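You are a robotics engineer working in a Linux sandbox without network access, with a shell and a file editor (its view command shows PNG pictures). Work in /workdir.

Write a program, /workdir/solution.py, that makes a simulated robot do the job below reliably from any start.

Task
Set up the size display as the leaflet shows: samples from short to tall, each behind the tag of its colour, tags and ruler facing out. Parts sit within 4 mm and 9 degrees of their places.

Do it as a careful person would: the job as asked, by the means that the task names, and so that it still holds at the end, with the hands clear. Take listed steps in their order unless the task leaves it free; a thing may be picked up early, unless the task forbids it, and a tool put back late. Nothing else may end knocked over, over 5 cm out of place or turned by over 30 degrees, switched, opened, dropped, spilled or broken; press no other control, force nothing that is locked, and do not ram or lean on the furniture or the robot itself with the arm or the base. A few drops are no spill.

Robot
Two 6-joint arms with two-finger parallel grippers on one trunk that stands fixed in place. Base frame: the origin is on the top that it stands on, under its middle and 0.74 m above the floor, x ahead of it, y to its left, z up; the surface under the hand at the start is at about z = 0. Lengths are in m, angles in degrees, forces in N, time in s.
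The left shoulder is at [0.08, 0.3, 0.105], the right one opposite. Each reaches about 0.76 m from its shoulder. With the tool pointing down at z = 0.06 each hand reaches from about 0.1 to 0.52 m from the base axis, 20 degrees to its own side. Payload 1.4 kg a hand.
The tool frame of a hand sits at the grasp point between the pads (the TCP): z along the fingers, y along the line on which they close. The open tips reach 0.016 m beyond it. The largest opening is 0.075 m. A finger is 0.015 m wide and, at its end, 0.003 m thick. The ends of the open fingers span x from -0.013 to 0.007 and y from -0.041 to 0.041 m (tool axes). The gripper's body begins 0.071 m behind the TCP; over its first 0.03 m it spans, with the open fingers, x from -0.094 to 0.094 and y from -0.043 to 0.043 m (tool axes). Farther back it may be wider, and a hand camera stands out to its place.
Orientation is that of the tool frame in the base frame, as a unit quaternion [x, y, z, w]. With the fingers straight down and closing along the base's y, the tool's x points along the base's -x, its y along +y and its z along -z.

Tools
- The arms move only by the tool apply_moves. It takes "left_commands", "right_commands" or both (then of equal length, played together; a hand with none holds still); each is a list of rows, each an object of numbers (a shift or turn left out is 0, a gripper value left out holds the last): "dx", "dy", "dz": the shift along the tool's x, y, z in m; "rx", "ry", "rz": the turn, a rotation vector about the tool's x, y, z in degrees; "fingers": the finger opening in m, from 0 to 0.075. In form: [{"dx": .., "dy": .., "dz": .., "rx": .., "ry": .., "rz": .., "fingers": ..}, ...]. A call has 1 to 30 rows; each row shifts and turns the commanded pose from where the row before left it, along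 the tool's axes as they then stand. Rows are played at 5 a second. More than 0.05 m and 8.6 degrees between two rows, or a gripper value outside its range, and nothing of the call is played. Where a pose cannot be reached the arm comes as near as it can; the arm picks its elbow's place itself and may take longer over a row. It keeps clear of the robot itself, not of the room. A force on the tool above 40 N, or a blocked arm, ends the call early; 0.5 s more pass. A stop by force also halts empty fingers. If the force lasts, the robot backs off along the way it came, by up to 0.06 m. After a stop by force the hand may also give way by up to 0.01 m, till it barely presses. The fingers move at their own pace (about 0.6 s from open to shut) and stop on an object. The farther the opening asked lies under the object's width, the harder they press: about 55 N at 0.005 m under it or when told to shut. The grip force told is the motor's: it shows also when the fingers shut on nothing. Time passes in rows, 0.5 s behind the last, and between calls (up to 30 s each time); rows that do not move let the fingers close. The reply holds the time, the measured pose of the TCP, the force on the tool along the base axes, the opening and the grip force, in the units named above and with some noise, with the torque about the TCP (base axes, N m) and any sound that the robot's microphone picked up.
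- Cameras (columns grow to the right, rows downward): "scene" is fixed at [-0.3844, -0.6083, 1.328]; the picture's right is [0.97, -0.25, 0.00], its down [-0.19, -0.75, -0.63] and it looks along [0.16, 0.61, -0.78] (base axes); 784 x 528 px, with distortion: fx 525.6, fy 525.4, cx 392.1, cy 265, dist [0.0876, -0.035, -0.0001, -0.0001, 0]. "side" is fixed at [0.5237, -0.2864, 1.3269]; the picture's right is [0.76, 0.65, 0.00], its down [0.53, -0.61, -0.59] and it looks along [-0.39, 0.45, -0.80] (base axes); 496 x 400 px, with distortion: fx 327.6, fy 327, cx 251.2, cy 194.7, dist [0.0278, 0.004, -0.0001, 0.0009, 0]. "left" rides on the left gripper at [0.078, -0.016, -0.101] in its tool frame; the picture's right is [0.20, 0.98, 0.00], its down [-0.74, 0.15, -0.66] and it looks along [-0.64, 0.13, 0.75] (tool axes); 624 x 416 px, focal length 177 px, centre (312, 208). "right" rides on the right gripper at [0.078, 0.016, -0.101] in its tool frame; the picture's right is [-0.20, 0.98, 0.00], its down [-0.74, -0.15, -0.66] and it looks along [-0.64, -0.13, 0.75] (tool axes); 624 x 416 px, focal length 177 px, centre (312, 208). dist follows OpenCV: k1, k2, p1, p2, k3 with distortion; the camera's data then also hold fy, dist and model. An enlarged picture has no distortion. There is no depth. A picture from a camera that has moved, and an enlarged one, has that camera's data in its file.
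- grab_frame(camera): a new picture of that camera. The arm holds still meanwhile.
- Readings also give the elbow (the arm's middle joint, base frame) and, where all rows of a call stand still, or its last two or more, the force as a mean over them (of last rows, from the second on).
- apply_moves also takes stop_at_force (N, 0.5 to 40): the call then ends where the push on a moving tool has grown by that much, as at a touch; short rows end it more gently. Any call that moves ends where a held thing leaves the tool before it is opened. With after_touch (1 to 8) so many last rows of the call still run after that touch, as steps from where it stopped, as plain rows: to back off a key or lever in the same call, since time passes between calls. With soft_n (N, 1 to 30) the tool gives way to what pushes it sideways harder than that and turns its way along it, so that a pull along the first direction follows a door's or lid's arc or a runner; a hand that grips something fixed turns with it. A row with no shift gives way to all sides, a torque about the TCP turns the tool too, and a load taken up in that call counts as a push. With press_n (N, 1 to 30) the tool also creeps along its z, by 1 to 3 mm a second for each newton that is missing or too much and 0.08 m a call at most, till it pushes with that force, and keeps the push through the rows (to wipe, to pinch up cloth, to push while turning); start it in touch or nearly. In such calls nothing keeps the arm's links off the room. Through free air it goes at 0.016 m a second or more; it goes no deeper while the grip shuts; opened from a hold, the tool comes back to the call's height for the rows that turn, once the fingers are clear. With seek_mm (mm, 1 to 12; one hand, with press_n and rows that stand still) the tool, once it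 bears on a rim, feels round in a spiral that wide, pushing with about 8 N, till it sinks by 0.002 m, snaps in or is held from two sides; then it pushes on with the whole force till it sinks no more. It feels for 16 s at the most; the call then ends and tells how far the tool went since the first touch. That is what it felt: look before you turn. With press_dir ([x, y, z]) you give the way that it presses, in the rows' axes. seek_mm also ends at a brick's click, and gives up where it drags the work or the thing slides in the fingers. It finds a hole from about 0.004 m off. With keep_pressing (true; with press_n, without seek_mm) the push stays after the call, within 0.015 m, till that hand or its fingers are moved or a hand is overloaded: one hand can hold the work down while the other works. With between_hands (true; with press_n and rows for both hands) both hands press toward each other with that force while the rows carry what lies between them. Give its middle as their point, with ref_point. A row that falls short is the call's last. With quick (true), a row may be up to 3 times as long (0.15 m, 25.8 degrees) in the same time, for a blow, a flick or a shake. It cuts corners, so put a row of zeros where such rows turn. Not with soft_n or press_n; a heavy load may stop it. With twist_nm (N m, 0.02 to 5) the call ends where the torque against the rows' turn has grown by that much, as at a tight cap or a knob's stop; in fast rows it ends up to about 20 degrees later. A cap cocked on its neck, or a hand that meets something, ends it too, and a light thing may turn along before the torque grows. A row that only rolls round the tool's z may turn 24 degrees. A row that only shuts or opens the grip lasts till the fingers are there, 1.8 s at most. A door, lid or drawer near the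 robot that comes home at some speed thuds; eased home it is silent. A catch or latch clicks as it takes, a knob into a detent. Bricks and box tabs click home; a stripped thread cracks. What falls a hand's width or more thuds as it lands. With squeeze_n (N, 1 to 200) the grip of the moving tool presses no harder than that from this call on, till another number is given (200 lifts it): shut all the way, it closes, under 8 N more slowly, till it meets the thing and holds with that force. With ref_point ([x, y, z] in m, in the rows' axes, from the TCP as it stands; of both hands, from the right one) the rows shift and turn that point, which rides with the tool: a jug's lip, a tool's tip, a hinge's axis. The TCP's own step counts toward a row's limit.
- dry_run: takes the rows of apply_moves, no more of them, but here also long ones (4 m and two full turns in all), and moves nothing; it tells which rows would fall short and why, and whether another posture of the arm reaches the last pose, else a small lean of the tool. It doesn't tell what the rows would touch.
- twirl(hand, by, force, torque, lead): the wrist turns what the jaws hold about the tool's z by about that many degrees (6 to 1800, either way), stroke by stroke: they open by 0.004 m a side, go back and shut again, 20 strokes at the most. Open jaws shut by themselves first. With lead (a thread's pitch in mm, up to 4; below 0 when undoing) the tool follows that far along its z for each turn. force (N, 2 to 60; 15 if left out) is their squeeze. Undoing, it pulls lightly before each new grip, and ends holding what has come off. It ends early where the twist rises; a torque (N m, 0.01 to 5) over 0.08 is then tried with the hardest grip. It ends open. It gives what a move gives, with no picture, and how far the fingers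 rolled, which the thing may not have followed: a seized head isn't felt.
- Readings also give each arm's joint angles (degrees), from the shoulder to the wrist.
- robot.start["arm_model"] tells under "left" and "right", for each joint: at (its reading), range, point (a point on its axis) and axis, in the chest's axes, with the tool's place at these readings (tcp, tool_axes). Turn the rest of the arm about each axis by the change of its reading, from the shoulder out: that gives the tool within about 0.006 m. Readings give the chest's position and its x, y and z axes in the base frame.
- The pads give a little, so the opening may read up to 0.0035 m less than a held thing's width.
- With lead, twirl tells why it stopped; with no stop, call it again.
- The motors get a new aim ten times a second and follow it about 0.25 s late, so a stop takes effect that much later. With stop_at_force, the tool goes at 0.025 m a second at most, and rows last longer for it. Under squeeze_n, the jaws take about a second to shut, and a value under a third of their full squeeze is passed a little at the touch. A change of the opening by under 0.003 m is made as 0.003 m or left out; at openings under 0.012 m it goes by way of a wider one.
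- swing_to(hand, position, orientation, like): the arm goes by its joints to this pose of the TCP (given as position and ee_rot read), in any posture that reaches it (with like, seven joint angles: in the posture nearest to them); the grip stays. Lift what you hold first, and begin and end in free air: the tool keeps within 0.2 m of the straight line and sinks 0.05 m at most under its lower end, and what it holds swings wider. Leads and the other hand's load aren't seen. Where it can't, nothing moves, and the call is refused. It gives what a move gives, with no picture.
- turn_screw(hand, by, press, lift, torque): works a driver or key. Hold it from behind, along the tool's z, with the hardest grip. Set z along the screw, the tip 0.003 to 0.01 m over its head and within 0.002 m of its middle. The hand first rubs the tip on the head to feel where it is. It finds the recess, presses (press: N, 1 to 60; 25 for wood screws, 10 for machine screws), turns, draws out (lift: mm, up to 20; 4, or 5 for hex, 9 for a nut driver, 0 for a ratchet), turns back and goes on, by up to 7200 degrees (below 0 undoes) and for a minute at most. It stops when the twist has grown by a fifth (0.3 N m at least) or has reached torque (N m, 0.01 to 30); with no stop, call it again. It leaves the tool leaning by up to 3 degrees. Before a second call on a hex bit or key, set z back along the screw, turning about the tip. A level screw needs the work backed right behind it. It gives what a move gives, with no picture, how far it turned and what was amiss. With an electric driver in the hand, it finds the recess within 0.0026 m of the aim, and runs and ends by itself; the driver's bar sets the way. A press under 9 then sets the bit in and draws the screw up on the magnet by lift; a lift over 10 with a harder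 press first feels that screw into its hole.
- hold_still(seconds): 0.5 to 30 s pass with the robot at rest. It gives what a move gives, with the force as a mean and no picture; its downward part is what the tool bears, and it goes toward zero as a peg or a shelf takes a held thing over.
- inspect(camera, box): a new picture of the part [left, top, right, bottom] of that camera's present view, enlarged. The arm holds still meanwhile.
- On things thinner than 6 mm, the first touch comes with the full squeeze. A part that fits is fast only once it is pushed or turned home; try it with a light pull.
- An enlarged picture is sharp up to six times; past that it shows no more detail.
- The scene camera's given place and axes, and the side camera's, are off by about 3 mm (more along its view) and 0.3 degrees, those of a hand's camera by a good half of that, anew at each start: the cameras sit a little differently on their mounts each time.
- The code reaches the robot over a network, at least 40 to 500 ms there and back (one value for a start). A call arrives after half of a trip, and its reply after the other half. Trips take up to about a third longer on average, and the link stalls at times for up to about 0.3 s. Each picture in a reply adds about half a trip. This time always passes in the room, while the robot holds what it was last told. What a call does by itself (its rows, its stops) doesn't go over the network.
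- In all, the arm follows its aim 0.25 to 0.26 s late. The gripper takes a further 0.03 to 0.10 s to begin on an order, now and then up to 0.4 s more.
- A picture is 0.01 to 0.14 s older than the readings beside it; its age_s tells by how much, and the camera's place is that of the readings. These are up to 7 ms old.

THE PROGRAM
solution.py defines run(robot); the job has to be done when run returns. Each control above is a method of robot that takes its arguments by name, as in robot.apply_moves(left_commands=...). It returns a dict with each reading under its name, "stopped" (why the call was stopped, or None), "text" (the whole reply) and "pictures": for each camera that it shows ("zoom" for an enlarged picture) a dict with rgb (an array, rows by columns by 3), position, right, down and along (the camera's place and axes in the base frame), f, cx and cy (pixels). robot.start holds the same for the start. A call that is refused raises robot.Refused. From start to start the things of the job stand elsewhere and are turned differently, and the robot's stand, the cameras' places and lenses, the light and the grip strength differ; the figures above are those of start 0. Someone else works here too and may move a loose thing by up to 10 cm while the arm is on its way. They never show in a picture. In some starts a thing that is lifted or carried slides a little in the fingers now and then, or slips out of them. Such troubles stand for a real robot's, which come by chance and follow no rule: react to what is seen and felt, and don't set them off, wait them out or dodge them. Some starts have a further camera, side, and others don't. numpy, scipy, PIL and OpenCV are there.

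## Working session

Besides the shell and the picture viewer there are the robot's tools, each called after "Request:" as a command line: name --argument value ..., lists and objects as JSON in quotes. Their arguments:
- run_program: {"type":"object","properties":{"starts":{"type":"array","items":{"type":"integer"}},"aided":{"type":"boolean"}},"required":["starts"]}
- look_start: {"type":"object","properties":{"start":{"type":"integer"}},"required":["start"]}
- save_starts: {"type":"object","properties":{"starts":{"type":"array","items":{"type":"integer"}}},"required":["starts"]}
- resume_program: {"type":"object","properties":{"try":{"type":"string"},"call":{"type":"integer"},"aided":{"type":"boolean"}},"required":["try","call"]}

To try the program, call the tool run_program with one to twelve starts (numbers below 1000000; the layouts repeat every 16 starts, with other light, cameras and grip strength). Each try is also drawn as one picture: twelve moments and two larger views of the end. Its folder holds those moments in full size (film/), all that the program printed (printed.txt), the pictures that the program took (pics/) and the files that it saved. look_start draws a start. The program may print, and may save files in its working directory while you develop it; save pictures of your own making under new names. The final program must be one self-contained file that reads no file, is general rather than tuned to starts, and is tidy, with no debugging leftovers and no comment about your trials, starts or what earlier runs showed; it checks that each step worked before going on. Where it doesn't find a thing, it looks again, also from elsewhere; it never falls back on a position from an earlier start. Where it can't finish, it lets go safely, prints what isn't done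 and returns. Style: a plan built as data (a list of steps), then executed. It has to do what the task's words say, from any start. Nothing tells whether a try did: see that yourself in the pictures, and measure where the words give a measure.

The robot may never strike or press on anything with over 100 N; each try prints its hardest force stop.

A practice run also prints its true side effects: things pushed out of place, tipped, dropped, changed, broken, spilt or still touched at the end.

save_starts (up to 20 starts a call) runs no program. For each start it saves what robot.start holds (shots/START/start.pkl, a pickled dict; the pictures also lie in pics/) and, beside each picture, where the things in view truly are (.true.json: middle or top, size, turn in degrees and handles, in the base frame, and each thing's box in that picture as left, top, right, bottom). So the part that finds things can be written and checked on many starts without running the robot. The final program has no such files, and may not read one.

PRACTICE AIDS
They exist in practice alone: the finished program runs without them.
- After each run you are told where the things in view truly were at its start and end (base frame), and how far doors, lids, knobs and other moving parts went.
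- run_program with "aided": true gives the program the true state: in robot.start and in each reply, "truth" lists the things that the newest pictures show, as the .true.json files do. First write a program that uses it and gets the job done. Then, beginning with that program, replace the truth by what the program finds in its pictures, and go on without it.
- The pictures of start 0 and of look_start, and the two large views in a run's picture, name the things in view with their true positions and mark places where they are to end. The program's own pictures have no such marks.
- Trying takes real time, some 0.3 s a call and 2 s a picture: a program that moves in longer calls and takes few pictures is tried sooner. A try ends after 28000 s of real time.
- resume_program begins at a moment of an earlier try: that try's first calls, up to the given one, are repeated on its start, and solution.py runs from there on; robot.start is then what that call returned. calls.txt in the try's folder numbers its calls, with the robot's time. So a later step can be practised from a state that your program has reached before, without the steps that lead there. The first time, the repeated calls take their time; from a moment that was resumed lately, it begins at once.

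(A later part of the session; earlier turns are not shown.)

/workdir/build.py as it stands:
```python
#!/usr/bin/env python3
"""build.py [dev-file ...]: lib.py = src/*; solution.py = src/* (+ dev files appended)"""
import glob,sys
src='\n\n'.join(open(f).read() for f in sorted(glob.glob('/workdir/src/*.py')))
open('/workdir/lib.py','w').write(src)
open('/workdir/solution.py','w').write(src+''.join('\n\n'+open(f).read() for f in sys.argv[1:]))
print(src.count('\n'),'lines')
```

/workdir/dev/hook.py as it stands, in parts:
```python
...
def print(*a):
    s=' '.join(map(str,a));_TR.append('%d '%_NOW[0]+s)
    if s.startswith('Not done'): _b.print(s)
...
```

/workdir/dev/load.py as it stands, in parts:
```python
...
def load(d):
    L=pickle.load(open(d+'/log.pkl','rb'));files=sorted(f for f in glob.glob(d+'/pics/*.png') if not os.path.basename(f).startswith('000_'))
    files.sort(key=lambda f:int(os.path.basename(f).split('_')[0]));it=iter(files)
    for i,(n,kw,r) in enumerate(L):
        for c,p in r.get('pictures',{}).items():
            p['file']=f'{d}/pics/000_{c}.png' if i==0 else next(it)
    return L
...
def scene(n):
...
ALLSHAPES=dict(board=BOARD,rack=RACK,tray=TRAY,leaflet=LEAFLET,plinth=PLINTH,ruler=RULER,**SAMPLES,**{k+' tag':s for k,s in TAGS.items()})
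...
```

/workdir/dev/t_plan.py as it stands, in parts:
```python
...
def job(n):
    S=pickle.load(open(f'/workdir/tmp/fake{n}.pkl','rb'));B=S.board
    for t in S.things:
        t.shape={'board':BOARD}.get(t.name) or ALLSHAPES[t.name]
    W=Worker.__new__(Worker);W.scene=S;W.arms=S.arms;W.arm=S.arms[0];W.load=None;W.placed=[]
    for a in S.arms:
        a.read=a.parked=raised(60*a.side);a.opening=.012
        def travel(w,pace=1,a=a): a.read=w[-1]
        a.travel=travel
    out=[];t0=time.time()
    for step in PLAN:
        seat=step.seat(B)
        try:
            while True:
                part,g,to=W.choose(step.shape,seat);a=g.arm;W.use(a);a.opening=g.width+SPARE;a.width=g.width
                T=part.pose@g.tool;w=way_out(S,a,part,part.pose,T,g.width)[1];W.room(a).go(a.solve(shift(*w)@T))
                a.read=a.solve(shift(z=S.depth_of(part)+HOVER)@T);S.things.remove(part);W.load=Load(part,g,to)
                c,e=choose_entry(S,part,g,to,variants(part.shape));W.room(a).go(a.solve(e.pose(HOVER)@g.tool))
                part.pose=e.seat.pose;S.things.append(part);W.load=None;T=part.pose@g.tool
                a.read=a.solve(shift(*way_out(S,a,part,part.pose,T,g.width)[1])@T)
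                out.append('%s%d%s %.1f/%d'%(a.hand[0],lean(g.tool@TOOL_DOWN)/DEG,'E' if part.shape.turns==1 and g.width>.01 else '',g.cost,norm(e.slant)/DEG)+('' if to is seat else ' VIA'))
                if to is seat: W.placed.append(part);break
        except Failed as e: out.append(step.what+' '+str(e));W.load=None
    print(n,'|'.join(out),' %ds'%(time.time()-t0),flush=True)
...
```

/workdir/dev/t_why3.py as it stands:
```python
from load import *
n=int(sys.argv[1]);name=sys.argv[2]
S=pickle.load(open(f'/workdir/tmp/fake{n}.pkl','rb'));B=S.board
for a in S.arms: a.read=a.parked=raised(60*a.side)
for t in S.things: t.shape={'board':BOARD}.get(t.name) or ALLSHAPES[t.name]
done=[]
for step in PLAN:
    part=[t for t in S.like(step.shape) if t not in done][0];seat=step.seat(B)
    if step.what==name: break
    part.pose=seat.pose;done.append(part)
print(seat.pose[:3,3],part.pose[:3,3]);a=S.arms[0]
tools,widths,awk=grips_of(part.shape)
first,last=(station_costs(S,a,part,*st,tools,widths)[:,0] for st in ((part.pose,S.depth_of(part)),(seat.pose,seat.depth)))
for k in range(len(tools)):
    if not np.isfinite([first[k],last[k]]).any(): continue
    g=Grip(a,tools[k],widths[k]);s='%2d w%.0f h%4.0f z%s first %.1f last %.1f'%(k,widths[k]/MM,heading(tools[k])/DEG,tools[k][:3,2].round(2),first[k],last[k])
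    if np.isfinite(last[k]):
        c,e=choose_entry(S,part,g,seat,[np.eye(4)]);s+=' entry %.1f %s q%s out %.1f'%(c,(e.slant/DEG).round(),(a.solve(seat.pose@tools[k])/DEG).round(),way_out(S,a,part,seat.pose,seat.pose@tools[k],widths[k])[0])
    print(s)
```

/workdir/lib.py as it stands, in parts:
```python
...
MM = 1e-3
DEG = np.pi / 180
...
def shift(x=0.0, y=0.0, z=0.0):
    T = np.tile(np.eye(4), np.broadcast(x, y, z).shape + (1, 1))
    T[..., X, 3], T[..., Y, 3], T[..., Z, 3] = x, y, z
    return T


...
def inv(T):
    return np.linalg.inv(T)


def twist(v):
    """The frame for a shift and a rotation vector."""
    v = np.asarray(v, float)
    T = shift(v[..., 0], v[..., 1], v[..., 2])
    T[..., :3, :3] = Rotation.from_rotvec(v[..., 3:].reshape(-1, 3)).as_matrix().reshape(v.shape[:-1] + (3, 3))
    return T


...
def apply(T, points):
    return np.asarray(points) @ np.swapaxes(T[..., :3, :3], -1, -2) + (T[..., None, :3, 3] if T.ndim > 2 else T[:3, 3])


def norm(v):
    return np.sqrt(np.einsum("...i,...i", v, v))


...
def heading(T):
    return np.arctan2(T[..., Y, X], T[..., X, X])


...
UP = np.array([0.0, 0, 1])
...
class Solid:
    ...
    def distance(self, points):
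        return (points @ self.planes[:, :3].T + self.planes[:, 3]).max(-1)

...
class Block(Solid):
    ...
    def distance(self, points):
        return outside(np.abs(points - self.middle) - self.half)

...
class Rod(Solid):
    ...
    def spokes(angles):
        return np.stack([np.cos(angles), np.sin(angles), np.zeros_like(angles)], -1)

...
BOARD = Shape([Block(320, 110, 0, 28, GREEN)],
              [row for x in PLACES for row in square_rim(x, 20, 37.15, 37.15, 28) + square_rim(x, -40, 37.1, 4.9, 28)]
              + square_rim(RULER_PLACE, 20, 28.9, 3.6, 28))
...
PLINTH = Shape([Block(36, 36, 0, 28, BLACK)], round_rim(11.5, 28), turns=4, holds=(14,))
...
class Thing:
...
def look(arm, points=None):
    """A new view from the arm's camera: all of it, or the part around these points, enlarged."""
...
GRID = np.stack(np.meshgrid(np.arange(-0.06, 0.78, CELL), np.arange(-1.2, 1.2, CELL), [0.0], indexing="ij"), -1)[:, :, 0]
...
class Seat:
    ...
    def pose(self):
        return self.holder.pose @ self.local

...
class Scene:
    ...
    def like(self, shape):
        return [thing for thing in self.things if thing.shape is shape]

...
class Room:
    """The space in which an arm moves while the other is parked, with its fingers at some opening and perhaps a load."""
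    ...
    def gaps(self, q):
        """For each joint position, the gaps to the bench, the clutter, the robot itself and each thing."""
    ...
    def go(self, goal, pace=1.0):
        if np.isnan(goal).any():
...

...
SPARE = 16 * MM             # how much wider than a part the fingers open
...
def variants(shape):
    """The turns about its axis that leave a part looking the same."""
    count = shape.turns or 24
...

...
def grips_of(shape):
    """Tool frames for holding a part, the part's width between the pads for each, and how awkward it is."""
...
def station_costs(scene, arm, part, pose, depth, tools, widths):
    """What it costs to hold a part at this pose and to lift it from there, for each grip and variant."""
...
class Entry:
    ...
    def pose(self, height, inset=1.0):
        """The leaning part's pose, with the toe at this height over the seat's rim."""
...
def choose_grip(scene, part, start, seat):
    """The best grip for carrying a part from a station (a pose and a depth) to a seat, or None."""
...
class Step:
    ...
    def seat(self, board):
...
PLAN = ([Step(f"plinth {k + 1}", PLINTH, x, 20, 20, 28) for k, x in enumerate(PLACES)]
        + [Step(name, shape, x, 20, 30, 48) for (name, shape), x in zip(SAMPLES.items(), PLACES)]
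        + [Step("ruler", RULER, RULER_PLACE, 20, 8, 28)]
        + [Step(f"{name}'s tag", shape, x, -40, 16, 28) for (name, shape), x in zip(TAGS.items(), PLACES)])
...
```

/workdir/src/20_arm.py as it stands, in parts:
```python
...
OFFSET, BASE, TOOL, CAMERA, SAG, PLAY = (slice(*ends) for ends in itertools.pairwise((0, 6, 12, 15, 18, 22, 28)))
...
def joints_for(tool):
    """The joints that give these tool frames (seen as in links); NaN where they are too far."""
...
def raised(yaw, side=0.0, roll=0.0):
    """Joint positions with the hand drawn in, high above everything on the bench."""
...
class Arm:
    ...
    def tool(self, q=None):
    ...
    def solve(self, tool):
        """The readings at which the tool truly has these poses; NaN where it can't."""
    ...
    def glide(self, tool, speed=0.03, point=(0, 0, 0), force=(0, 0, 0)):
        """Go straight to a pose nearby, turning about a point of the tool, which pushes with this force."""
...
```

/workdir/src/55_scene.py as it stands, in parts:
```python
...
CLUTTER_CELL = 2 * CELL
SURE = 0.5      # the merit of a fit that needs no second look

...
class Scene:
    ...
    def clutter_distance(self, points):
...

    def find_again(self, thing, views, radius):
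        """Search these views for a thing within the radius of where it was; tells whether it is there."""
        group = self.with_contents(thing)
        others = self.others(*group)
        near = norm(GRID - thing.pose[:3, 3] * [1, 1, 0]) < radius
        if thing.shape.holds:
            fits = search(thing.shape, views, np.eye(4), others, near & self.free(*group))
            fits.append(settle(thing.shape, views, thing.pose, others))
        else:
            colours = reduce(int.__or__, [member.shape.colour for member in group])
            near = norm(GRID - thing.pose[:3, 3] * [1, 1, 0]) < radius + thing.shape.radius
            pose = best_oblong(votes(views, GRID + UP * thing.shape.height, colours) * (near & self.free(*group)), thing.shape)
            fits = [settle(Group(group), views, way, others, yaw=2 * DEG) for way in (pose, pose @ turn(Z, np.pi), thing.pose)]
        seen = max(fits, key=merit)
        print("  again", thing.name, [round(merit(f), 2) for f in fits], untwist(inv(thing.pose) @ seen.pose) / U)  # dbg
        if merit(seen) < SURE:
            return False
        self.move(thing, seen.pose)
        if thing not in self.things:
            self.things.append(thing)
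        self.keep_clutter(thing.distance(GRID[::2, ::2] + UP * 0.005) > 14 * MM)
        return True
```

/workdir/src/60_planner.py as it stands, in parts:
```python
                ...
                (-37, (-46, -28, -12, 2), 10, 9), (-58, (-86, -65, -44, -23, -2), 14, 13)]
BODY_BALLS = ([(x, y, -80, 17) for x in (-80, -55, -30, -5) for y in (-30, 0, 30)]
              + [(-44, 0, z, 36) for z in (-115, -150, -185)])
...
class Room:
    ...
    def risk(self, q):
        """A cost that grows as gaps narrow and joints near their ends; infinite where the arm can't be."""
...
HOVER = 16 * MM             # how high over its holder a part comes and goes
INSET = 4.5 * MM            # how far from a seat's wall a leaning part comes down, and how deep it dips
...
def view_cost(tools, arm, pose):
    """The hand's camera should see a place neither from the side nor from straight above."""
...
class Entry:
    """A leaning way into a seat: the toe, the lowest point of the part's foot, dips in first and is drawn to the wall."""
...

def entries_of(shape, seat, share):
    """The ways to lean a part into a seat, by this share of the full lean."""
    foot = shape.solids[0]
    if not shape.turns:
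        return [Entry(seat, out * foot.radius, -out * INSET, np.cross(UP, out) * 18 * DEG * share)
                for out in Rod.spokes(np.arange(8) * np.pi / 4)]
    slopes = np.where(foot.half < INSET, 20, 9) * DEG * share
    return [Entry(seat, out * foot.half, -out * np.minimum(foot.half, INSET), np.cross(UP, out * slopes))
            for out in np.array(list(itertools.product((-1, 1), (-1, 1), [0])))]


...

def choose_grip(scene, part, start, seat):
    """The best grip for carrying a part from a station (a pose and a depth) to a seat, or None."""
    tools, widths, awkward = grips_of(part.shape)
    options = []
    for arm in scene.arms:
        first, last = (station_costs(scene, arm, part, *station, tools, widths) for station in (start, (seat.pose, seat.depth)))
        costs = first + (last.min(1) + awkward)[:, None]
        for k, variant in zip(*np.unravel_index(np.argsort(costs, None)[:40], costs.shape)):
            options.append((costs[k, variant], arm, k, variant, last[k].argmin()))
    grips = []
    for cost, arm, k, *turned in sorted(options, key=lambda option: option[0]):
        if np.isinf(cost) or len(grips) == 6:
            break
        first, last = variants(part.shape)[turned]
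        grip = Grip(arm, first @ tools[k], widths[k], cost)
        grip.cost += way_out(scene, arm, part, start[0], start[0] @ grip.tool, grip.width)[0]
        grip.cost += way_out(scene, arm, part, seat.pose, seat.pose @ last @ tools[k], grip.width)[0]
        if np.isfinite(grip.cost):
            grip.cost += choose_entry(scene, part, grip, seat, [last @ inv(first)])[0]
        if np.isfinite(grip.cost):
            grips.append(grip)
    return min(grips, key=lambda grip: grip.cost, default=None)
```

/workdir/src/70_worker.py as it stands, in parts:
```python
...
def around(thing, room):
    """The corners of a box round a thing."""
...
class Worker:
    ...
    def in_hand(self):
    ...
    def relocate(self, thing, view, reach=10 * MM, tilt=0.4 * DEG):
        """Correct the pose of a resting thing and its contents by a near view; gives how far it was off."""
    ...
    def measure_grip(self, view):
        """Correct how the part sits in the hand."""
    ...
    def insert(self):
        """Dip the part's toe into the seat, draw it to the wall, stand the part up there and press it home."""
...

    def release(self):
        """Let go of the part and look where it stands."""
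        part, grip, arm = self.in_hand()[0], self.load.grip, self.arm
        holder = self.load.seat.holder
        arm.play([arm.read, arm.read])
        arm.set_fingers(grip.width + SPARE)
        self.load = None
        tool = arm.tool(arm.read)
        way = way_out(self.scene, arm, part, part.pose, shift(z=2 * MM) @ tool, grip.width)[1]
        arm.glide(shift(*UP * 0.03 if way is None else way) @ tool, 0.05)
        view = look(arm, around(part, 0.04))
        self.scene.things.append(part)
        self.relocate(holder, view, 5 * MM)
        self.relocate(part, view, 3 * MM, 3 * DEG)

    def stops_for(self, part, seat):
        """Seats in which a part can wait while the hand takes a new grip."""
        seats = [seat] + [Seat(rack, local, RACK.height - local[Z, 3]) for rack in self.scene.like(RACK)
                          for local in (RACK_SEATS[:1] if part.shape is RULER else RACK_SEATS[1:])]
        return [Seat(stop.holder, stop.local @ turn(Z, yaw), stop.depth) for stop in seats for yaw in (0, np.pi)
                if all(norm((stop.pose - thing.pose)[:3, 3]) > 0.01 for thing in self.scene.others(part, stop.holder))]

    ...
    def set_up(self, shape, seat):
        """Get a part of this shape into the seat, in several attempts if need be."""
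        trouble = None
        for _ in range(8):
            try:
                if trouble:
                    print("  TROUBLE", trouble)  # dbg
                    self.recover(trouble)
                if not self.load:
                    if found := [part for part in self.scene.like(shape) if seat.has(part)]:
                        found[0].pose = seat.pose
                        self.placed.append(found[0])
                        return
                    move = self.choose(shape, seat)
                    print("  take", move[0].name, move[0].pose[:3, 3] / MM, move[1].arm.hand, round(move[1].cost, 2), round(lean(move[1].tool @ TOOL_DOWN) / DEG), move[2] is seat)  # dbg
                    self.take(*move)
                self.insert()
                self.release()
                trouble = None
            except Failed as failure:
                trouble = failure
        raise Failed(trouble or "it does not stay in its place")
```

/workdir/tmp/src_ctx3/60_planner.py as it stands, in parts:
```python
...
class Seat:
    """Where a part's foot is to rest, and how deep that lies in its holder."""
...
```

```bash
cd /workdir/dev; export OMP_NUM_THREADS=1; cat >> t_why3.py <<'E'
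print()
def why(pose,k):
    T=pose@tools[k];true=joints_for(inv(a.foot@twist(a.error[BASE]))@T@shift(*-a.error[TOOL]));q=a.solve(T)
    if np.isnan(q).any(): return 'IK %s'%((true-a.error[OFFSET])/DEG).round()
    R=Room(S,a,widths[k]+SPARE,ignore=[part]);g=R.gaps(q[None])[0];nm=['bench','clutter','self']+[t.name for t in R.things]
    return '%s %.0f %s'%(nm[g.argmin()],g.min()/MM,(q/DEG).round())
for k in range(len(tools)):
    if k%2==0: print(k,'w%.0f h%4.0f z%s'%(widths[k]/MM,heading(tools[k])/DEG,tools[k][:3,2].round(1)),why(part.pose,k).split('[')[0],'|',why(seat.pose,k))
E
python3 t_why3.py 8 "penlight's tag" | sed -n '/^$/,$p'
```

```text
0 w4 h 180 z[-1.   0.  -0.2] bench -43  | IK [ 37.  nan  nan  nan -48.  13.]
2 w4 h 180 z[-0.9  0.  -0.4] rack -25  | IK [ 37.  nan  nan  nan -43.  29.]
4 w4 h 180 z[-0.7  0.  -0.7] rack -11  | IK [ 36.  nan  nan  nan -35.  41.]
6 w4 h 180 z[-0.5  0.  -0.8] rack 8  | IK [ 34.  nan  nan  nan -25.  50.]
8 w4 h 180 z[-0.3  0.  -1. ] rack 8  | IK [ 30.  nan  nan  nan -13.  57.]
10 w4 h 180 z[ 0.  0. -1.] rack 8  | IK [26. nan nan nan  0. 62.]
12 w4 h 180 z[ 0.3  0.  -1. ] rack 8  | penlight 1 [21. 51. 46. 78. 15. 66.]
14 w4 h 180 z[ 0.5  0.  -0.8] IK  | penlight 1 [15. 43. 62. 65. 30. 69.]
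16 w4 h 180 z[ 0.7  0.  -0.7] IK  | pill capsule tag -2 [10. 40. 73. 55. 47. 72.]
18 w4 h 180 z[ 0.9  0.  -0.4] IK  | board -19 [ 5. 39. 82. 43. 63. 72.]
20 w4 h 180 z[ 1.   0.  -0.2] IK  | bench -35 [ 2. 40. 93. 21. 79. 63.]
22 w36 h -90 z[-0.  -1.  -0.3] IK  | IK [ 35.  35. 136. -57. -35. 167.]
24 w36 h -90 z[-0.  -0.8 -0.6] IK  | IK [ 33.  23. 130. -22. -29. 158.]
26 w36 h -90 z[-0.  -0.6 -0.8] IK  | IK [ 31.  20. 118.   9. -21. 153.]
28 w36 h -90 z[-0.  -0.4 -0.9] rack 8  | IK [ 28.  24. 100.  36. -12. 152.]
30 w36 h -90 z[-0.  -0.1 -1. ] rack 8  | IK [ 25.  34.  78.  62.  -3. 153.]
32 w36 h -90 z[ 0.   0.1 -1. ] rack 8  | IK [ 23.  52.  44.  92.   4. 156.]
34 w36 h -90 z[ 0.   0.4 -0.9] self -15  | IK [ 20.  nan  nan  nan  10. 160.]
36 w36 h -90 z[ 0.   0.6 -0.8] self -30  | IK [ 18.  nan  nan  nan  14. 164.]
38 w36 h -90 z[ 0.   0.8 -0.6] self -33  | IK [ 17.  nan  nan  nan  17. 170.]
40 w36 h -90 z[ 0.   1.  -0.3] IK  | IK [ 16.  nan  nan  nan  18. 175.]
42 w4 h  -0 z[ 1.  -0.  -0.2] IK  | bench -39 [   0.   51.   93.   19.   80. -108.]
44 w4 h  -0 z[ 0.9 -0.  -0.4] rack -25  | match case tag -30 [  1.  47.  87.  40.  64. -98.]
46 w4 h  -0 z[ 0.7 -0.  -0.7] rack -11  | board -19 [  3.  43.  83.  49.  48. -98.]
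48 w4 h  -0 z[ 0.5 -0.  -0.8] rack 8  | match case tag 2 [   7.   41.   76.   58.   32. -100.]
50 w4 h  -0 z[ 0.3 -0.  -1. ] rack 8  | match case -1 [  11.   43.   67.   68.   16. -104.]
52 w4 h  -0 z[-0.  0. -1.] rack 8  | monocular 1 [  17.   48.   53.   81.    0. -109.]
54 w4 h  -0 z[-0.3  0.  -1. ] rack 8  | IK [  22.   64.   23.  103.  -14. -115.]
56 w4 h  -0 z[-0.5  0.  -0.8] rack 9  | IK [  27.   nan   nan   nan  -27. -123.]
58 w4 h  -0 z[-0.7  0.  -0.7] rack 8  | IK [  31.   nan   nan   nan  -37. -134.]
60 w4 h  -0 z[-0.9  0.  -0.4] IK  | IK [  34.   nan   nan   nan  -45. -149.]
62 w4 h  -0 z[-1.   0.  -0.2] IK  | IK [  36.   nan   nan   nan  -49. -166.]
64 w36 h  90 z[ 0.   1.  -0.3] IK  | IK [15. nan nan nan 17. -5.]
66 w36 h  90 z[ 0.   0.8 -0.6] IK  | IK [15. nan nan nan 15. -9.]
68 w36 h  90 z[ 0.   0.6 -0.8] IK  | IK [ 16.  nan  nan  nan  12. -14.]
70 w36 h  90 z[ 0.   0.4 -0.9] IK  | IK [ 17.  nan  nan  nan   8. -17.]
72 w36 h  90 z[ 0.   0.1 -1. ] IK  | IK [ 18.  nan  nan  nan   3. -20.]
74 w36 h  90 z[-0.  -0.1 -1. ] IK  | penlight -6 [ 20.  60.  30.  85.  -3. -22.]
76 w36 h  90 z[-0.  -0.4 -0.9] IK  | penlight -13 [ 23.  37.  72.  51. -10. -23.]
78 w36 h  90 z[-0.  -0.6 -0.8] IK  | penlight -18 [ 26.  25.  96.  25. -18. -22.]
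80 w36 h  90 z[-0.  -0.8 -0.6] IK  | penlight -32 [ 29.  19. 115.  -4. -26. -19.]
82 w36 h  90 z[-0.  -1.  -0.3] IK  | penlight -20 [ 31.  21. 130. -37. -33. -12.]
```

```bash
cd /workdir; export OMP_NUM_THREADS=1; python3 - <<'E'
def sub(f,a,b):
    s=open(f).read();assert s.count(a)==1,(f,a,s.count(a));open(f,'w').write(s.replace(a,b))
f='src/60_planner.py'
sub(f,'''BODY_BALLS = ([(x, y, -80, 17) for x in (-80, -55, -30, -5) for y in (-30, 0, 30)]''','''BODY_BALLS = ([(x, y, -84, 16) for x in (-80, -61, -42, -23, -4) for y in (-28, 0, 28)]''')
s=open(f).read();i=s.index('def entries_of');j=s.index('def choose_grip')
s=s[:i]+'''def entries_of(shape, seat):
    """The ways to lean a part into a seat, each with a cost that grows as the lean gets smaller."""
    foot = shape.solids[0]
    if not shape.turns:
        return [(Entry(seat, out * foot.radius, -out * INSET, np.cross(UP, out) * slope * DEG), cost)
                for slope, cost in ((18, 0), (13, 0.4), (8, 1)) for out in Rod.spokes(np.arange(8) * np.pi / 4)]
    slopes = [((9, 9), 0), ((6, 6), 0.4), ((4, 4), 1)] if shape.turns == 4 else [
        ((along, across), (9 - along) / 10 + (20 - across) ** 2 / 200) for along in (9, 5) for across in (20, 14, 8, 4, 0)]
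    return [(Entry(seat, out * foot.half, -out * np.minimum(foot.half, INSET), np.cross(UP, out * [*slope, 0]) * DEG), cost)
            for slope, cost in slopes for out in np.array(list(itertools.product((-1, 1), (-1, 1), [0])))]


def choose_entry(scene, part, grip, seat, turns):
    """The cost of the best entry with the part in one of these turns about its axis, and that entry."""
    entries, costs = zip(*(pair for turned in turns
                           for pair in entries_of(part.shape, Seat(seat.holder, seat.local @ turned, seat.depth))))
    tools = np.array([[entry.pose(HOVER), entry.pose(-INSET, 0), entry.seat.pose] for entry in entries]) @ grip.tool
    q = grip.arm.solve(tools)
    q[~np.isfinite(q).all((1, 2))] = np.nan
    skin = part.shape.skin[part.shape.skin[:, Z] > seat.depth + 8 * MM]
    room = Room(scene, grip.arm, grip.width, apply(inv(grip.tool), skin), [part])
    costs = costs + room.risk(q).mean(1) + view_cost(tools[:, 0], grip.arm, seat.pose)
    return costs.min(), entries[costs.argmin()]


'''+s[j:]
open(f,'w').write(s)
E
python3 build.py dev/hook.py; cd dev; python3 t_plan.py 8 2 3 7;  python3 t_why3.py 7 "plinth 5" | cut -c1-150
```

```text
1682 lines
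8 l15 1.5/12|l7 1.7/12|l32 2.3/12|l7 2.5/12|l7 3.0/12|l7 1.2/18|l32 1.0/18|l15 0.8/18|l15 1.0/18|l24 0.9/18|l24 5.3/21|l0 3.5/16|l0 3.9/12|l32 3.3/16|l15 5.7/12|l24 6.1/9  23s
2 l7 1.5/12|l15 1.6/12|l7 1.7/12|l7 1.8/12|l32 2.5/12|l15 0.8/18|l7 0.7/18|l7 0.8/18|l40 1.1/18|l24 0.9/18|l15 1.3/21|l7 3.7/16|l7 2.4/16|l15 3.4/12|l24 3.8/12|l15 2.2/21  23s
3 l7 1.5/12|l15 1.7/12|l7 1.8/12|l7 2.2/12|l32 2.8/12|l7 0.8/18|l15 0.9/18|l7 0.8/18|l7 0.9/18|l15 0.9/18|l32E 3.0/21 VIA|l0 1.6/21|l0 2.3/16|l31 11.2/16|l24 2.6/16|l7 5.1/16|l15 3.1/21  34s
7 l15 1.5/12|l15 1.6/12|l7 1.9/12|l32 3.3/12|plinth 5 it is out of reach|l32 1.1/18|l7 0.9/18|l15 0.8/18|l15 0.9/18|l24 0.8/18|l15E 1.4/21|l7 1.9/21|l15 2.0/21|l32 2.2/21|l24 2.8/21|l7 2.9/21  15s
[0.456 0.107 0.02 ] [0.388 0.51  0.   ]
 9 w36 h 180 z[-0.14  0.   -0.99] first 0.2 last inf
10 w36 h 180 z[ 0.  0. -1.] first 0.1 last 0.7 entry 0.3 [ 9. -9.  0.] q[-28.  47.  57.  77.  -2. -52.] out 0.9
11 w36 h 180 z[ 0.14  0.   -0.99] first 0.1 last 0.4 entry 0.2 [ 9.  9. -0.] q[-26.  41.  66.  69.  -9. -54.] out 0.6
12 w36 h 180 z[ 0.28  0.   -0.96] first 0.1 last 0.4 entry 0.2 [ 9.  9. -0.] q[-23.  36.  74.  62. -15. -56.] out 0.5
13 w36 h 180 z[ 0.41  0.   -0.91] first 0.1 last 0.4 entry 0.2 [ 9.  9. -0.] q[-21.  31.  81.  55. -23. -57.] out 0.5
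14 w36 h 180 z[ 0.53  0.   -0.85] first 0.1 last 0.4 entry 0.2 [ 9.  9. -0.] q[-18.  28.  88.  48. -30. -58.] out 0.5
15 w36 h 180 z[ 0.64  0.   -0.77] first 0.5 last 0.8 entry 0.2 [ 9.  9. -0.] q[-15.  26.  94.  41. -38. -59.] out 0.5

0 w36 h 180 z[-1.   0.  -0.2] IK  | IK [-40.  nan  nan  nan  38.  -9.]
2 w36 h 180 z[-0.9  0.  -0.4] IK  | IK [-39.  nan  nan  nan  34. -22.]
4 w36 h 180 z[-0.7  0.  -0.7] IK  | IK [-38.  nan  nan  nan  28. -32.]
6 w36 h 180 z[-0.5  0.  -0.8] IK  | IK [-36.  nan  nan  nan  20. -40.]
8 w36 h 180 z[-0.3  0.  -1. ] leaflet -5  | IK [-33.  67.  23. 101.  10. -47.]
10 w36 h 180 z[ 0.  0. -1.] bench 14  | board 6 [-28.  47.  57.  77.  -2. -52.]
12 w36 h 180 z[ 0.3  0.  -1. ] bench 14  | board 6 [-23.  36.  74.  62. -15. -56.]
14 w36 h 180 z[ 0.5  0.  -0.8] bench 15  | board 7 [-18.  28.  88.  48. -30. -58.]
16 w36 h 180 z[ 0.7  0.  -0.7] board -4  | plinth -4 [-12.  24. 100.  34. -45. -59.]
18 w36 h 180 z[ 0.9  0.  -0.4] board -27  | board -25 [ -7.  23. 111.  15. -61. -55.]
20 w36 h 180 z[ 1.   0.  -0.2] bench -57  | bench -37 [ -4.  27. 123. -23. -75. -36.]
```

```bash
cd /workdir/dev; export OMP_NUM_THREADS=1; cat > t_why4.py <<'E'
from load import *
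n=int(sys.argv[1])
S=pickle.load(open(f'/workdir/tmp/fake{n}.pkl','rb'));B=S.board
for a in S.arms: a.read=a.parked=raised(60*a.side)
for t in S.things: t.shape={'board':BOARD}.get(t.name) or ALLSHAPES[t.name]
tools,widths,awk=grips_of(PLINTH);a=S.arms[0]
for p in S.like(PLINTH):
    c=station_costs(S,a,p,p.pose,0,tools,widths)
    print(p.pose[:3,3],[(k*8-80,round(x,1)) for k,x in enumerate(c.min(1)) if np.isfinite(x)],[ (lambda g:g and round(g.cost,1))(choose_grip(S,p,(p.pose,0),s.seat(B))) for s in PLAN[:5]])
E
python3 t_why4.py 7 | sed 's/np.float64//g'
```

```text
[0.168 0.262 0.   ] [(-8, (1.8))] [(4.0), (4.0), (4.0), (4.4), None]
[0.552 0.455 0.   ] [(32, (1.3)), (40, (1.1)), (48, (1.7))] [(3.3), (3.3), (3.3), (3.3), (3.3)]
[0.147 0.403 0.   ] [(-24, (0.7)), (-16, (0.4)), (-8, (0.3)), (0, (0.2)), (8, (0.2)), (16, (0.2)), (24, (0.4))] [(1.8), (1.8), (1.8), (1.8), (1.8)]
[0.45  0.562 0.   ] [(8, (0.2)), (16, (0.1)), (24, (0.1)), (32, (0.2)), (40, (0.4)), (48, (1.0)), (56, (2.4))] [(1.6), (1.6), (1.6), (1.6), (1.6)]
[0.388 0.51  0.   ] [(-8, (0.3)), (0, (0.1)), (8, (0.1)), (16, (0.1)), (24, (0.1)), (32, (0.1)), (40, (0.4)), (48, (0.9)), (56, (2.2))] [(1.5), (1.5), (1.5), (1.5), (1.5)]
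```

```bash
cd /workdir; export OMP_NUM_THREADS=1; python3 - <<'E'
def sub(f,a,b):
    s=open(f).read();assert s.count(a)==1,(f,a,s.count(a));open(f,'w').write(s.replace(a,b))
sub('src/55_scene.py','''SURE = 0.5 ''','''BENCH = Thing("bench", None, np.eye(4))
SURE = 0.5 ''')
sub('src/55_scene.py','''    def find_again(''','''    def open_spots(self, count=4):
        """Seats on the bare bench, with much room round them and within easy reach."""
        ground = GRID[::2, ::2].reshape(-1, 3)
        room = np.min([thing.distance(ground + UP * 0.01) for thing in self.things] + [self.clutter_distance(ground)], axis=0)
        reach = np.min([np.abs(norm((ground - arm.foot[:3, 3])[:, :2]) - 0.3) for arm in self.arms], axis=0)
        worth = np.minimum(room, 0.07) - 0.2 * reach - 0.05 * norm(ground - self.board.pose[:3, 3]) - (ground[:, X] < 0.12)
        seats = []
        for _ in range(count):
            best = ground[worth.argmax()]
            seats.append(Seat(BENCH, shift(*best), 0.0))
            worth[norm(ground - best) < 0.1] = -np.inf
        return seats

    def find_again(''')
f='src/70_worker.py'
sub(f,'''        """Seats in which a part can wait while the hand takes a new grip."""
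''','''        """Seats in which a part can wait while the hand takes a new grip."""
        if part.shape.turns != 1:
            return self.scene.open_spots()
''')
sub(f,'''    def release(self):''','''    def set_down(self):
        """Stand the part on the bare bench."""
        part, grip, seat, arm = self.load.part, self.load.grip, self.load.seat, self.arm
        costs = station_costs(self.scene, arm, part, seat.pose, 0.0, grip.tool[None], np.array([grip.width]))[0]
        pose = seat.pose @ variants(part.shape)[costs.argmin()]
        self.room(arm).go(arm.solve(shift(z=HOVER) @ pose @ grip.tool))
        self.measure_grip(look(arm, around(self.in_hand()[0], 0.012)))
        arm.glide(pose @ grip.tool, 0.015, inv(grip.tool)[:3, 3], -3 * UP)

    def release(self):''')
sub(f,'''        self.relocate(holder, view, 5 * MM)
        self.relocate(part, view, 3 * MM, 3 * DEG)
''','''        if holder is not BENCH:
            self.relocate(holder, view, 5 * MM)
        self.relocate(part, view, 4 * MM, 3 * DEG)
''')
sub(f,'''                self.insert()
''','''                self.insert() if self.load.seat.depth else self.set_down()
''')
sub('dev/t_plan.py',"c,e=choose_entry(S,part,g,to,variants(part.shape))","c,e=choose_entry(S,part,g,to,variants(part.shape))")
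E
python3 build.py dev/hook.py; cd dev; python3 t_plan.py 7
```

```text
1708 lines
7 l15 1.5/12|l15 1.6/12|l7 1.9/12|l32 3.3/12|l7 3.5/12 VIA|l15 1.6/12|l32 1.1/18|l7 0.9/18|l15 0.8/18|l15 1.0/18|l24 0.9/18|l15E 1.4/21|l7 1.9/21|l15 2.0/21|l32 2.2/21|l24 2.8/21|l7 3.0/21  22s
```

Request:
run_program --starts '[64,65,70,73]' --aided true

```text
start 64: the program ran to its end; ended at 1477 s after 786 calls; force stops 0; side effects: size tag0 is still touched; picture: runs/017_start64/film.png
truly, at the start (base frame, m): display board middle [0.307, 0.172, 0.014], turned -88.0 degrees; short ruler middle [0.207, 0.309, 0.087], turned -90.0 degrees; plinth middle [0.12, 0.539, 0.014], turned -10.0 degrees; key light middle [0.228, -0.188, 0.027], turned 173.0 degrees; size tag middle [0.207, 0.1, 0.032], turned -90.0 degrees; plinth middle [0.123, 0.42, 0.014], turned 108.0 degrees; pill capsule middle [0.407, 0.087, 0.034], turned 175.0 degrees; size tag middle [0.206, 0.259, 0.032], turned -90.0 degrees; plinth middle [0.382, 0.455, 0.014], turned 6.0 degrees; match case middle [0.144, -0.083, 0.042], turned 52.0 degrees; size tag middle [0.207, 0.047, 0.032], turned -90.0 degrees; plinth middle [0.42, 0.171, 0.014], turned -148.0 degrees; monocular middle [0.096, 0.068, 0.05], turned -26.0 degrees; size tag middle [0.206, 0.206, 0.032], turned -90.0 degrees; plinth middle [0.222, 0.436, 0.014], turned -36.0 degrees; penlight middle [0.321, -0.04, 0.066], turned -91.0 degrees
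truly, at the end (base frame, m): display board middle [0.307, 0.172, 0.014], turned -88.0 degrees; short ruler middle [0.323, 0.307, 0.091], turned -89.0 degrees; plinth middle [0.324, 0.258, 0.034], turned 92.0 degrees; key light middle [0.324, 0.259, 0.057], turned -171.0 degrees; size tag middle [0.149, 0.452, 0.272], turned 60.0 degrees; plinth middle [0.33, 0.045, 0.034], turned 2.0 degrees; pill capsule middle [0.325, 0.205, 0.064], turned 177.0 degrees; size tag middle [0.205, 0.259, 0.032], turned -89.0 degrees; plinth middle [0.325, 0.204, 0.034], turned -88.0 degrees; match case middle [0.327, 0.151, 0.072], turned 39.0 degrees; size tag middle [0.207, 0.047, 0.032], turned -89.0 degrees; plinth middle [0.329, 0.098, 0.034], turned 92.0 degrees; monocular middle [0.329, 0.098, 0.08], turned -84.0 degrees; size tag middle [0.205, 0.206, 0.032], turned -89.0 degrees; plinth middle [0.327, 0.151, 0.034], turned -88.0 degrees; penlight middle [0.33, 0.045, 0.091], turned -119.0 degrees
Not done: the key light's tag, as the key light's tag missed its seat
troubles 13

start 65: the program ran to its end; ended at 1242 s after 618 calls; force stops 0; side effects: size sample4 is still touched; picture: runs/017_start65/film.png
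truly, at the start (base frame, m): display board middle [0.332, 0.163, 0.014], turned -92.0 degrees; short ruler middle [0.218, 0.257, 0.087], turned -87.0 degrees; plinth middle [0.299, 0.47, 0.014], turned 0.0 degrees; key light middle [0.156, 0.129, 0.027], turned -115.0 degrees; size tag middle [0.229, 0.048, 0.032], turned -87.0 degrees; plinth middle [0.259, 0.381, 0.014], turned -133.0 degrees; pill capsule middle [0.439, 0.05, 0.034], turned 150.0 degrees; size tag middle [0.22, 0.207, 0.032], turned -87.0 degrees; plinth middle [0.486, 0.405, 0.014], turned -150.0 degrees; match case middle [0.104, 0.029, 0.042], turned 151.0 degrees; size tag middle [0.232, -0.005, 0.032], turned -87.0 degrees; plinth middle [0.458, 0.484, 0.014], turned -67.0 degrees; monocular middle [0.16, -0.067, 0.05], turned -153.0 degrees; size tag middle [0.223, 0.154, 0.032], turned -87.0 degrees; plinth middle [0.201, 0.477, 0.014], turned 88.0 degrees; penlight middle [0.308, -0.122, 0.066], turned -108.0 degrees
truly, at the end (base frame, m): display board middle [0.332, 0.163, 0.014], turned -92.0 degrees; short ruler middle [0.218, 0.257, 0.087], turned -87.0 degrees; plinth middle [0.352, 0.194, 0.034], turned -92.0 degrees; key light middle [0.354, 0.247, 0.057], turned 167.0 degrees; size tag middle [0.229, 0.048, 0.032], turned -87.0 degrees; plinth middle [0.35, 0.14, 0.034], turned 178.0 degrees; pill capsule middle [0.352, 0.194, 0.064], turned 134.0 degrees; size tag middle [0.22, 0.207, 0.032], turned -87.0 degrees; plinth middle [0.348, 0.035, 0.034], turned 88.0 degrees; match case middle [0.35, 0.14, 0.072], turned 133.0 degrees; size tag middle [0.232, -0.005, 0.032], turned -87.0 degrees; plinth middle [0.349, 0.088, 0.034], turned 178.0 degrees; monocular middle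 [0.348, 0.088, 0.08], turned 174.0 degrees; size tag middle [0.223, 0.154, 0.032], turned -87.0 degrees; plinth middle [0.354, 0.247, 0.034], turned 178.0 degrees; penlight middle [0.151, -0.451, 0.228], turned -177.0 degrees
Not done: the penlight, as the penlight missed its seat
troubles 6

start 70: the program ran to its end; ended at 426 s after 178 calls; force stops 0; side effects: none; picture: runs/017_start70/film.png
truly, at the start (base frame, m): display board middle [0.44, 0.294, 0.014], turned -99.0 degrees; short ruler middle [0.312, 0.39, 0.087], turned -88.0 degrees; plinth middle [0.275, 0.694, 0.014], turned -135.0 degrees; key light middle [0.305, -0.073, 0.027], turned 106.0 degrees; size tag middle [0.316, 0.181, 0.032], turned -88.0 degrees; plinth middle [0.088, 0.453, 0.014], turned 157.0 degrees; pill capsule middle [0.486, -0.031, 0.034], turned 30.0 degrees; size tag middle [0.311, 0.34, 0.032], turned -88.0 degrees; plinth middle [0.373, 0.53, 0.014], turned 1.0 degrees; size tag middle [0.317, 0.128, 0.032], turned -88.0 degrees; plinth middle [0.559, 0.563, 0.014], turned -91.0 degrees; monocular middle [0.095, 0.084, 0.05], turned 61.0 degrees; size tag middle [0.313, 0.287, 0.032], turned -88.0 degrees; plinth middle [0.349, 0.605, 0.014], turned -159.0 degrees; penlight middle [0.34, 0.054, 0.066], turned -87.0 degrees; size tag middle [0.314, 0.234, 0.032], turned -88.0 degrees
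truly, at the end (base frame, m): display board middle [0.44, 0.294, 0.014], turned -99.0 degrees; short ruler middle [0.312, 0.39, 0.087], turned -88.0 degrees; plinth middle [0.275, 0.694, 0.014], turned -135.0 degrees; key light middle [0.305, -0.073, 0.027], turned 106.0 degrees; size tag middle [0.316, 0.181, 0.032], turned -88.0 degrees; plinth middle [0.088, 0.453, 0.014], turned 157.0 degrees; pill capsule middle [0.486, -0.031, 0.034], turned 30.0 degrees; size tag middle [0.311, 0.34, 0.032], turned -88.0 degrees; plinth middle [0.373, 0.53, 0.014], turned 1.0 degrees; match case middle [0.229, 0.161, 0.042], turned 37.0 degrees; size tag middle [0.317, 0.128, 0.032], turned -88.0 degrees; plinth middle [0.559, 0.563, 0.014], turned -91.0 degrees; monocular middle [0.095, 0.084, 0.05], turned 61.0 degrees; size tag middle [0.313, 0.287, 0.032], turned -88.0 degrees; plinth middle [0.349, 0.605, 0.014], turned -159.0 degrees; penlight middle [0.34, 0.054, 0.066], turned -87.0 degrees
^^^^
  File "solution.py", line 228, in play
    raise Failed(f"the {self.hand} arm stopped short ({reply['stopped'] or 'out of reach'})")
<run_path>.Failed: the left arm stopped short (out of reach)

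troubles 0

start 73: the program ran to its end; ended at 1505 s after 752 calls; force stops 0; side effects: size ruler is still touched; picture: runs/017_start73/film.png
truly, at the start (base frame, m): display board middle [0.4, 0.33, 0.014], turned -90.0 degrees; short ruler middle [0.271, 0.538, 0.087], turned -85.0 degrees; plinth middle [0.483, 0.555, 0.014], turned 19.0 degrees; key light middle [0.483, 0.003, 0.027], turned 6.0 degrees; size tag middle [0.289, 0.33, 0.032], turned -85.0 degrees; plinth middle [0.365, 0.654, 0.014], turned -171.0 degrees; pill capsule middle [0.313, -0.032, 0.034], turned 72.0 degrees; size tag middle [0.274, 0.488, 0.032], turned -85.0 degrees; plinth middle [0.41, 0.561, 0.014], turned -94.0 degrees; match case middle [0.465, 0.084, 0.042], turned -130.0 degrees; size tag middle [0.294, 0.277, 0.032], turned -85.0 degrees; plinth middle [0.188, 0.614, 0.014], turned -133.0 degrees; monocular middle [0.493, 0.263, 0.05], turned 32.0 degrees; size tag middle [0.279, 0.436, 0.032], turned -85.0 degrees; plinth middle [0.2, 0.321, 0.014], turned 125.0 degrees; penlight middle [0.318, 0.106, 0.066], turned -80.0 degrees
truly, at the end (base frame, m): display board middle [0.4, 0.33, 0.014], turned -90.0 degrees; short ruler middle [0.136, 0.45, 0.259], turned -21.0 degrees; plinth middle [0.419, 0.255, 0.034], turned -90.0 degrees; key light middle [0.419, 0.415, 0.057], turned 82.0 degrees; size tag middle [0.289, 0.33, 0.032], turned -85.0 degrees; plinth middle [0.42, 0.361, 0.034], turned -90.0 degrees; pill capsule middle [0.419, 0.362, 0.064], turned 87.0 degrees; size tag middle [0.274, 0.488, 0.032], turned -85.0 degrees; plinth middle [0.42, 0.202, 0.034], turned 90.0 degrees; match case middle [0.42, 0.308, 0.072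], turned -146.0 degrees; size tag middle [0.294, 0.277, 0.032], turned -85.0 degrees; plinth middle [0.419, 0.415, 0.034], turned -90.0 degrees; monocular middle [0.419, 0.255, 0.08], turned -89.0 degrees; size tag middle [0.279, 0.436, 0.032], turned -85.0 degrees; plinth middle [0.419, 0.308, 0.034], turned 90.0 degrees; penlight middle [0.42, 0.202, 0.091], turned -35.0 degrees
Not done: the ruler, as the ruler missed its seat
troubles 9
```

```bash
cd /workdir; cat > dev/tr.py <<'E'
import sys,re
# tr.py run_start [from-step-substring] [n] : compact trace
t=open('/workdir/runs/%s/trace.txt'%sys.argv[1]).read().split('\n');on=len(sys.argv)<3;out=[]
for l in t:
    if not on and 'STEP' in l and sys.argv[2] in l: on=True
    if on: out.append(re.sub(r' +',' ',l).replace('[ ','[').replace(' ]',']').replace('-0. ','0 ').replace('. ',' ').replace('.]',']'))
print('\n'.join(out[:int(sys.argv[3]) if len(sys.argv)>3 else 60]))
E
grep -h TROUBLE runs/017_start{64,65,73}/trace.txt | tr '\n' ';' | sed 's/ *TROUBLE the//g'; echo; python3 dev/tr.py 017_start64 "plinth 1" 18; python3 dev/tr.py 017_start64 "ruler" 75
```

```text
237 plinth is not where it was;246 plinth is not where it was;545 penlight is not where it was;581 ruler did not go in;600 ruler did not go in;621 ruler is not where it was;663 key light's tag did not go in;681 key light's tag did not go in;700 key light's tag did not go in;718 key light's tag did not go in;731 key light's tag did not go in;750 key light's tag did not go in;769 key light's tag did not go in;489 penlight did not go in;508 penlight did not go in;527 penlight did not go in;548 penlight is not where it was;586 penlight did not go in;601 penlight missed its seat;388 pill capsule is not where it was;427 display board is not where it was;588 penlight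 is not where it was;625 ruler did not go in;644 ruler did not go in;687 ruler did not go in;706 ruler did not go in;721 ruler missed its seat;736 ruler missed its seat;
179 STEP plinth 1
179 take plinth [118.7 539.2 0.3] left 1.52 8 True
182 see plinth 0.99 89 [1.7 0.5 -1.1 0 0 0.4]
185 land [-0.9 -0.1 0.9 0 -0.3 0.2]
186 width 35.4 36.0
188 held 0.93 65 [0.3 1.3 -0.2 -0.1 -0.3 -0.3]
188 entry 0.21 [18 18 0] [-9 9 0] in tool [0.7 -0.7 -0.1]
191 see display board 1.0 118 [0 -0.2 -0.5 0 0 0.1]
192 held 0.94 66 [0 0 0 0 0.1 -0]
192 see display board 1.0 79 [-0.1 0 -0.1 0 0.1 -0.1]
194 held 0.89 62 [0 0 0.1 0 0 0.1]
194 see display board 1.0 78 [0.8 -0.4 0.7 0 -0.1 -0.1]
197 over [-4.9 -4.2 2.3] [-9 8.9 0.1] [0.6 -0.7 -0.7 0.3 -0.5 -0.5]
198 dip [-4.5 -3.4 -5.5] [-7.5 8.9 0.2] [0.5 0.4 0.3 -0.4 -0.5 -0.4]
199 wall [-2.4 -2.6 -6] [-7.2 8.4 0.1] [0.3 0.2 0.4 1.6 2.1 -0.2]
200 wall [3.2 0.6 -6.5] [-6.5 6.7 0.3] [0.4 0.3 0.4 2.1 1.9 -0.3]
201 up [3.3 2.9 -9.5] [0.5 -0.2 0.1] [0.1 1.2 0 2.5 2 -0.1]
202 home [1.6 0.5 -9] [-0.3 0.1 -0.2] [0.3 -0.3 1.1 -0.5 -0.4 -0.4]
553 STEP ruler
553 take ruler [205.3 308.6 4.1] left 1.51 8 True
556 see tag rack 0.8 185 [-1.3 -0.2 0.2 -0.3 0 0]
557 see tag rack 0.79 184 [0 -0.1 -0.1 -0.1 0 0]
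560 land [0.2 0.5 0.3 0.1 -0.1 -0.1]
561 width 27.3 28.0
563 held 0.81 30 [0.3 -0.1 1 0.4 -0.2 -0.1]
563 entry 0.05 [-14 -1.5 0] [20 -9 0] in tool [-0.3 -0.9 0]
565 see display board 0.79 471 [-1.3 1.3 -0.3 0.2 -0.3 -0.6]
566 held 0.62 23 [-1.3 0.7 0.2 0.1 -0.5 -0]
566 see display board 0.78 278 [0 -0.5 -0.2 -0.1 -0.1 -0.4]
568 held 0.49 18 [-0.4 0.2 0.1 0 -0.1 -0]
568 held 0.54 19 [6.2 0.5 -1.7 0 -10.8 -0]
568 see display board 0.72 234 [0.6 -0.8 -0.5 0 -0.2 -0.4]
574 over [3.7 2.1 3.4] [20.1 -8.9 -0.2] [-0.2 1.4 1.7 -0.6 1.4 0.6]
575 dip [4.6 1.8 1.4] [19.7 -9.1 0] [-0.1 2.9 1.8 -0.9 1.4 0.3]
576 wall [4.1 1.6 1.7] [19.6 -8.9 0.2] [0 2.8 1.9 0.9 2.9 0.1]
577 wall [2.9 1.6 2.7] [19.7 -8.7 0.6] [-0.1 3 2 1.4 4.4 -0.2]
578 up [0.8 -3.3 2.5] [0.1 0.5 -0.1] [0 2.5 -0.5 2.8 2.7 0.3]
579 home [4 -1.2 0.3] [2 -0.3 -0.5] [0.5 3.9 3.3 -4.5 -0.6 -0.3]
580 wigg [4.7 -1.4 -0.5] [2.2 -0.9 -0.7] [0.1 4.5 3.1 -4.6 -0.2 0.3]
581 wigg [4.8 -1.6 -1.1] [2 -0.9 -0.6] [0.1 4.7 3.5 -5.2 -0.3 0.2]
581 TROUBLE the ruler did not go in
582 entry 0.06 [-14 -1.5 0] [20 -9 0] in tool [-0.3 -0.9 -0]
584 see display board 0.81 514 [-0.1 1.8 1.1 0.5 0.2 0.7]
585 held 0.19 8 [0.2 0.2 0.1 0 0.1 -0]
585 held 0.11 4 [-1.9 -0.2 0 0 3.4 -0]
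585 see display board 0.77 240 [-0.3 -1 0.2 -0.1 -0.3 -0.7]
587 held 0.21 9 [0.3 0.3 0 -0.1 0.2 -0]
587 held 0.17 6 [-3.3 -0.4 0.3 0 6.2 -0]
587 see display board 0.72 216 [0.1 -0.6 -0.2 0 -0.1 -0.1]
593 over [4.3 0.7 1.9] [19.8 -8.9 -0.1] [0.1 1.1 -0.4 -1.3 0.3 -0.2]
594 dip [3.8 1.4 1.5] [19.5 -9.1 0] [0 2.1 0.8 -1.9 0.4 -0.1]
595 wall [3.3 1 1.3] [19.4 -8.9 0] [0 2.1 0.7 0.9 1.7 -0.2]
596 wall [2.2 0.6 1.4] [19.2 -8.8 0.2] [-0.1 1.9 1 1.2 3.1 -0.2]
597 up [-0.4 -5.4 1.6] [-0.5 0.5 0.1] [-0.1 2 0 2.2 2.7 0.2]
598 home [0.8 -2.4 0.3] [2.6 0 -0.2] [0.2 2.9 2.8 -3.9 -0.8 -0.4]
599 wigg [0.4 -2.7 -0.2] [2.8 -0.3 -0.5] [0 3.6 2.6 -4.1 -0.7 0.2]
600 wigg [0.7 -2.7 -0.4] [2.9 -0.4 -0.5] [0 4.1 2.8 -4.4 -0.7 0.3]
600 TROUBLE the ruler did not go in
601 entry 0.06 [-14 -1.5 0] [20 -9 0] in tool [-0.3 -0.9 -0]
603 see display board 0.8 509 [-0.2 1.8 -0.1 0.3 0.3 0.9]
604 held 0.16 6 [-0.2 -0.2 0 0 0 0]
604 held 0.14 5 [-3.3 -0.4 0 0 4 0]
604 see display board 0.81 254 [-0.3 -0.8 0.3 -0.1 -0.2 -0.5]
606 held 0.17 6 [-0.7 0.3 0 0 -0.1 0]
606 held 0.18 6 [-4 -0.5 -0.1 0 5.1 -0]
606 see display board 0.76 224 [0.2 -0.7 -0.4 -0.1 0 -0.5]
612 over [4 1.5 1.4] [20 -9 0.1] [0 0.6 -1.6 0.9 0.4 -0.2]
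613 dip [1.9 1.5 -2.2] [19.4 -9 0.3] [-0.2 1.3 0.3 -0.4 0.3 -0]
614 wall [2 1 -2.5] [19.2 -8.8 0.2] [0 1.1 0.4 0.9 1.3 -0.2]
615 wall [1.2 0.7 -2.6] [19.1 -8.6 0.4] [-0.1 1.2 0.3 1.5 2.3 -0.3]
616 up [-0.7 -7.1 -12.8] [-1.2 0.5 0.4] [0 1.4 -1.8 3.9 2.7 -0.2]
617 home [1.5 -4.3 -18.8] [0.5 -0.2 0.3] [0.2 0.2 1.1 -1.7 -0.7 -0.8]
621 see display board 0.58 168 [0.4 -1.5 0.6 -0.3 0.1 0.5]
621 see ruler 0.12 8 [-0.4 0.1 0 -0.1 0.7 -0.6]
621 TROUBLE the ruler is not where it was
629 again ruler [0.17, 0.16, 0.15, 0.15, 0.47] [-0.1 7.2 -0.1 0 0.1 2.9]
632 again ruler [0.31, 0.24, 0.54] [-0.3 7.4 -0.1 0 0.1 2.4]
632 STEP key light's tag
632 take key light's tag [206.5 100.8 11.8] left 1.91 8 True
636 see tag rack 0.98 124 [0.7 -1 0.1 0.1 0.1 0.3]
637 see tag rack 0.9 95 [0.2 0 -0.4 0.1 0 -0]
642 land [-0.6 -0.2 0.8 -0.1 -0.1 -0.1]
643 width 3.3 4.0
645 held 1.0 22 [-1 1 -0.8 0 -0.1 -0]
645 entry 0.16 [18 -2 0] [20 9 -0] in tool [0.9 0.4 -0.1]
647 see display board 0.79 207 [-0.6 3.6 -1.7 -0.1 0.7 0.6]
648 held 0.82 18 [-0.1 0 0 0 0.1 -0]
648 see display board 0.54 95 [-0.3 0.1 -0.7 0 0.2 0.1]
650 held 0.68 15 [0 0 0 0.1 -0.1 -0]
650 see display board 0.55 90 [0.4 -0.3 -1 0 0.2 -0]
656 over [-2.8 2 1.6] [19.8 8.8 -0.1] [0 0.3 -1 0.4 -0.3 0.1]
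657 dip [-3.3 1.3 -0.8] [19.2 9.5 -0.4] [0.2 1.6 0.5 -1.1 -0.5 0]
658 wall [-2.5 1 -0] [19 9.2 -0.4] [0.1 1.7 0.7 0.4 -2.4 0.1]
```

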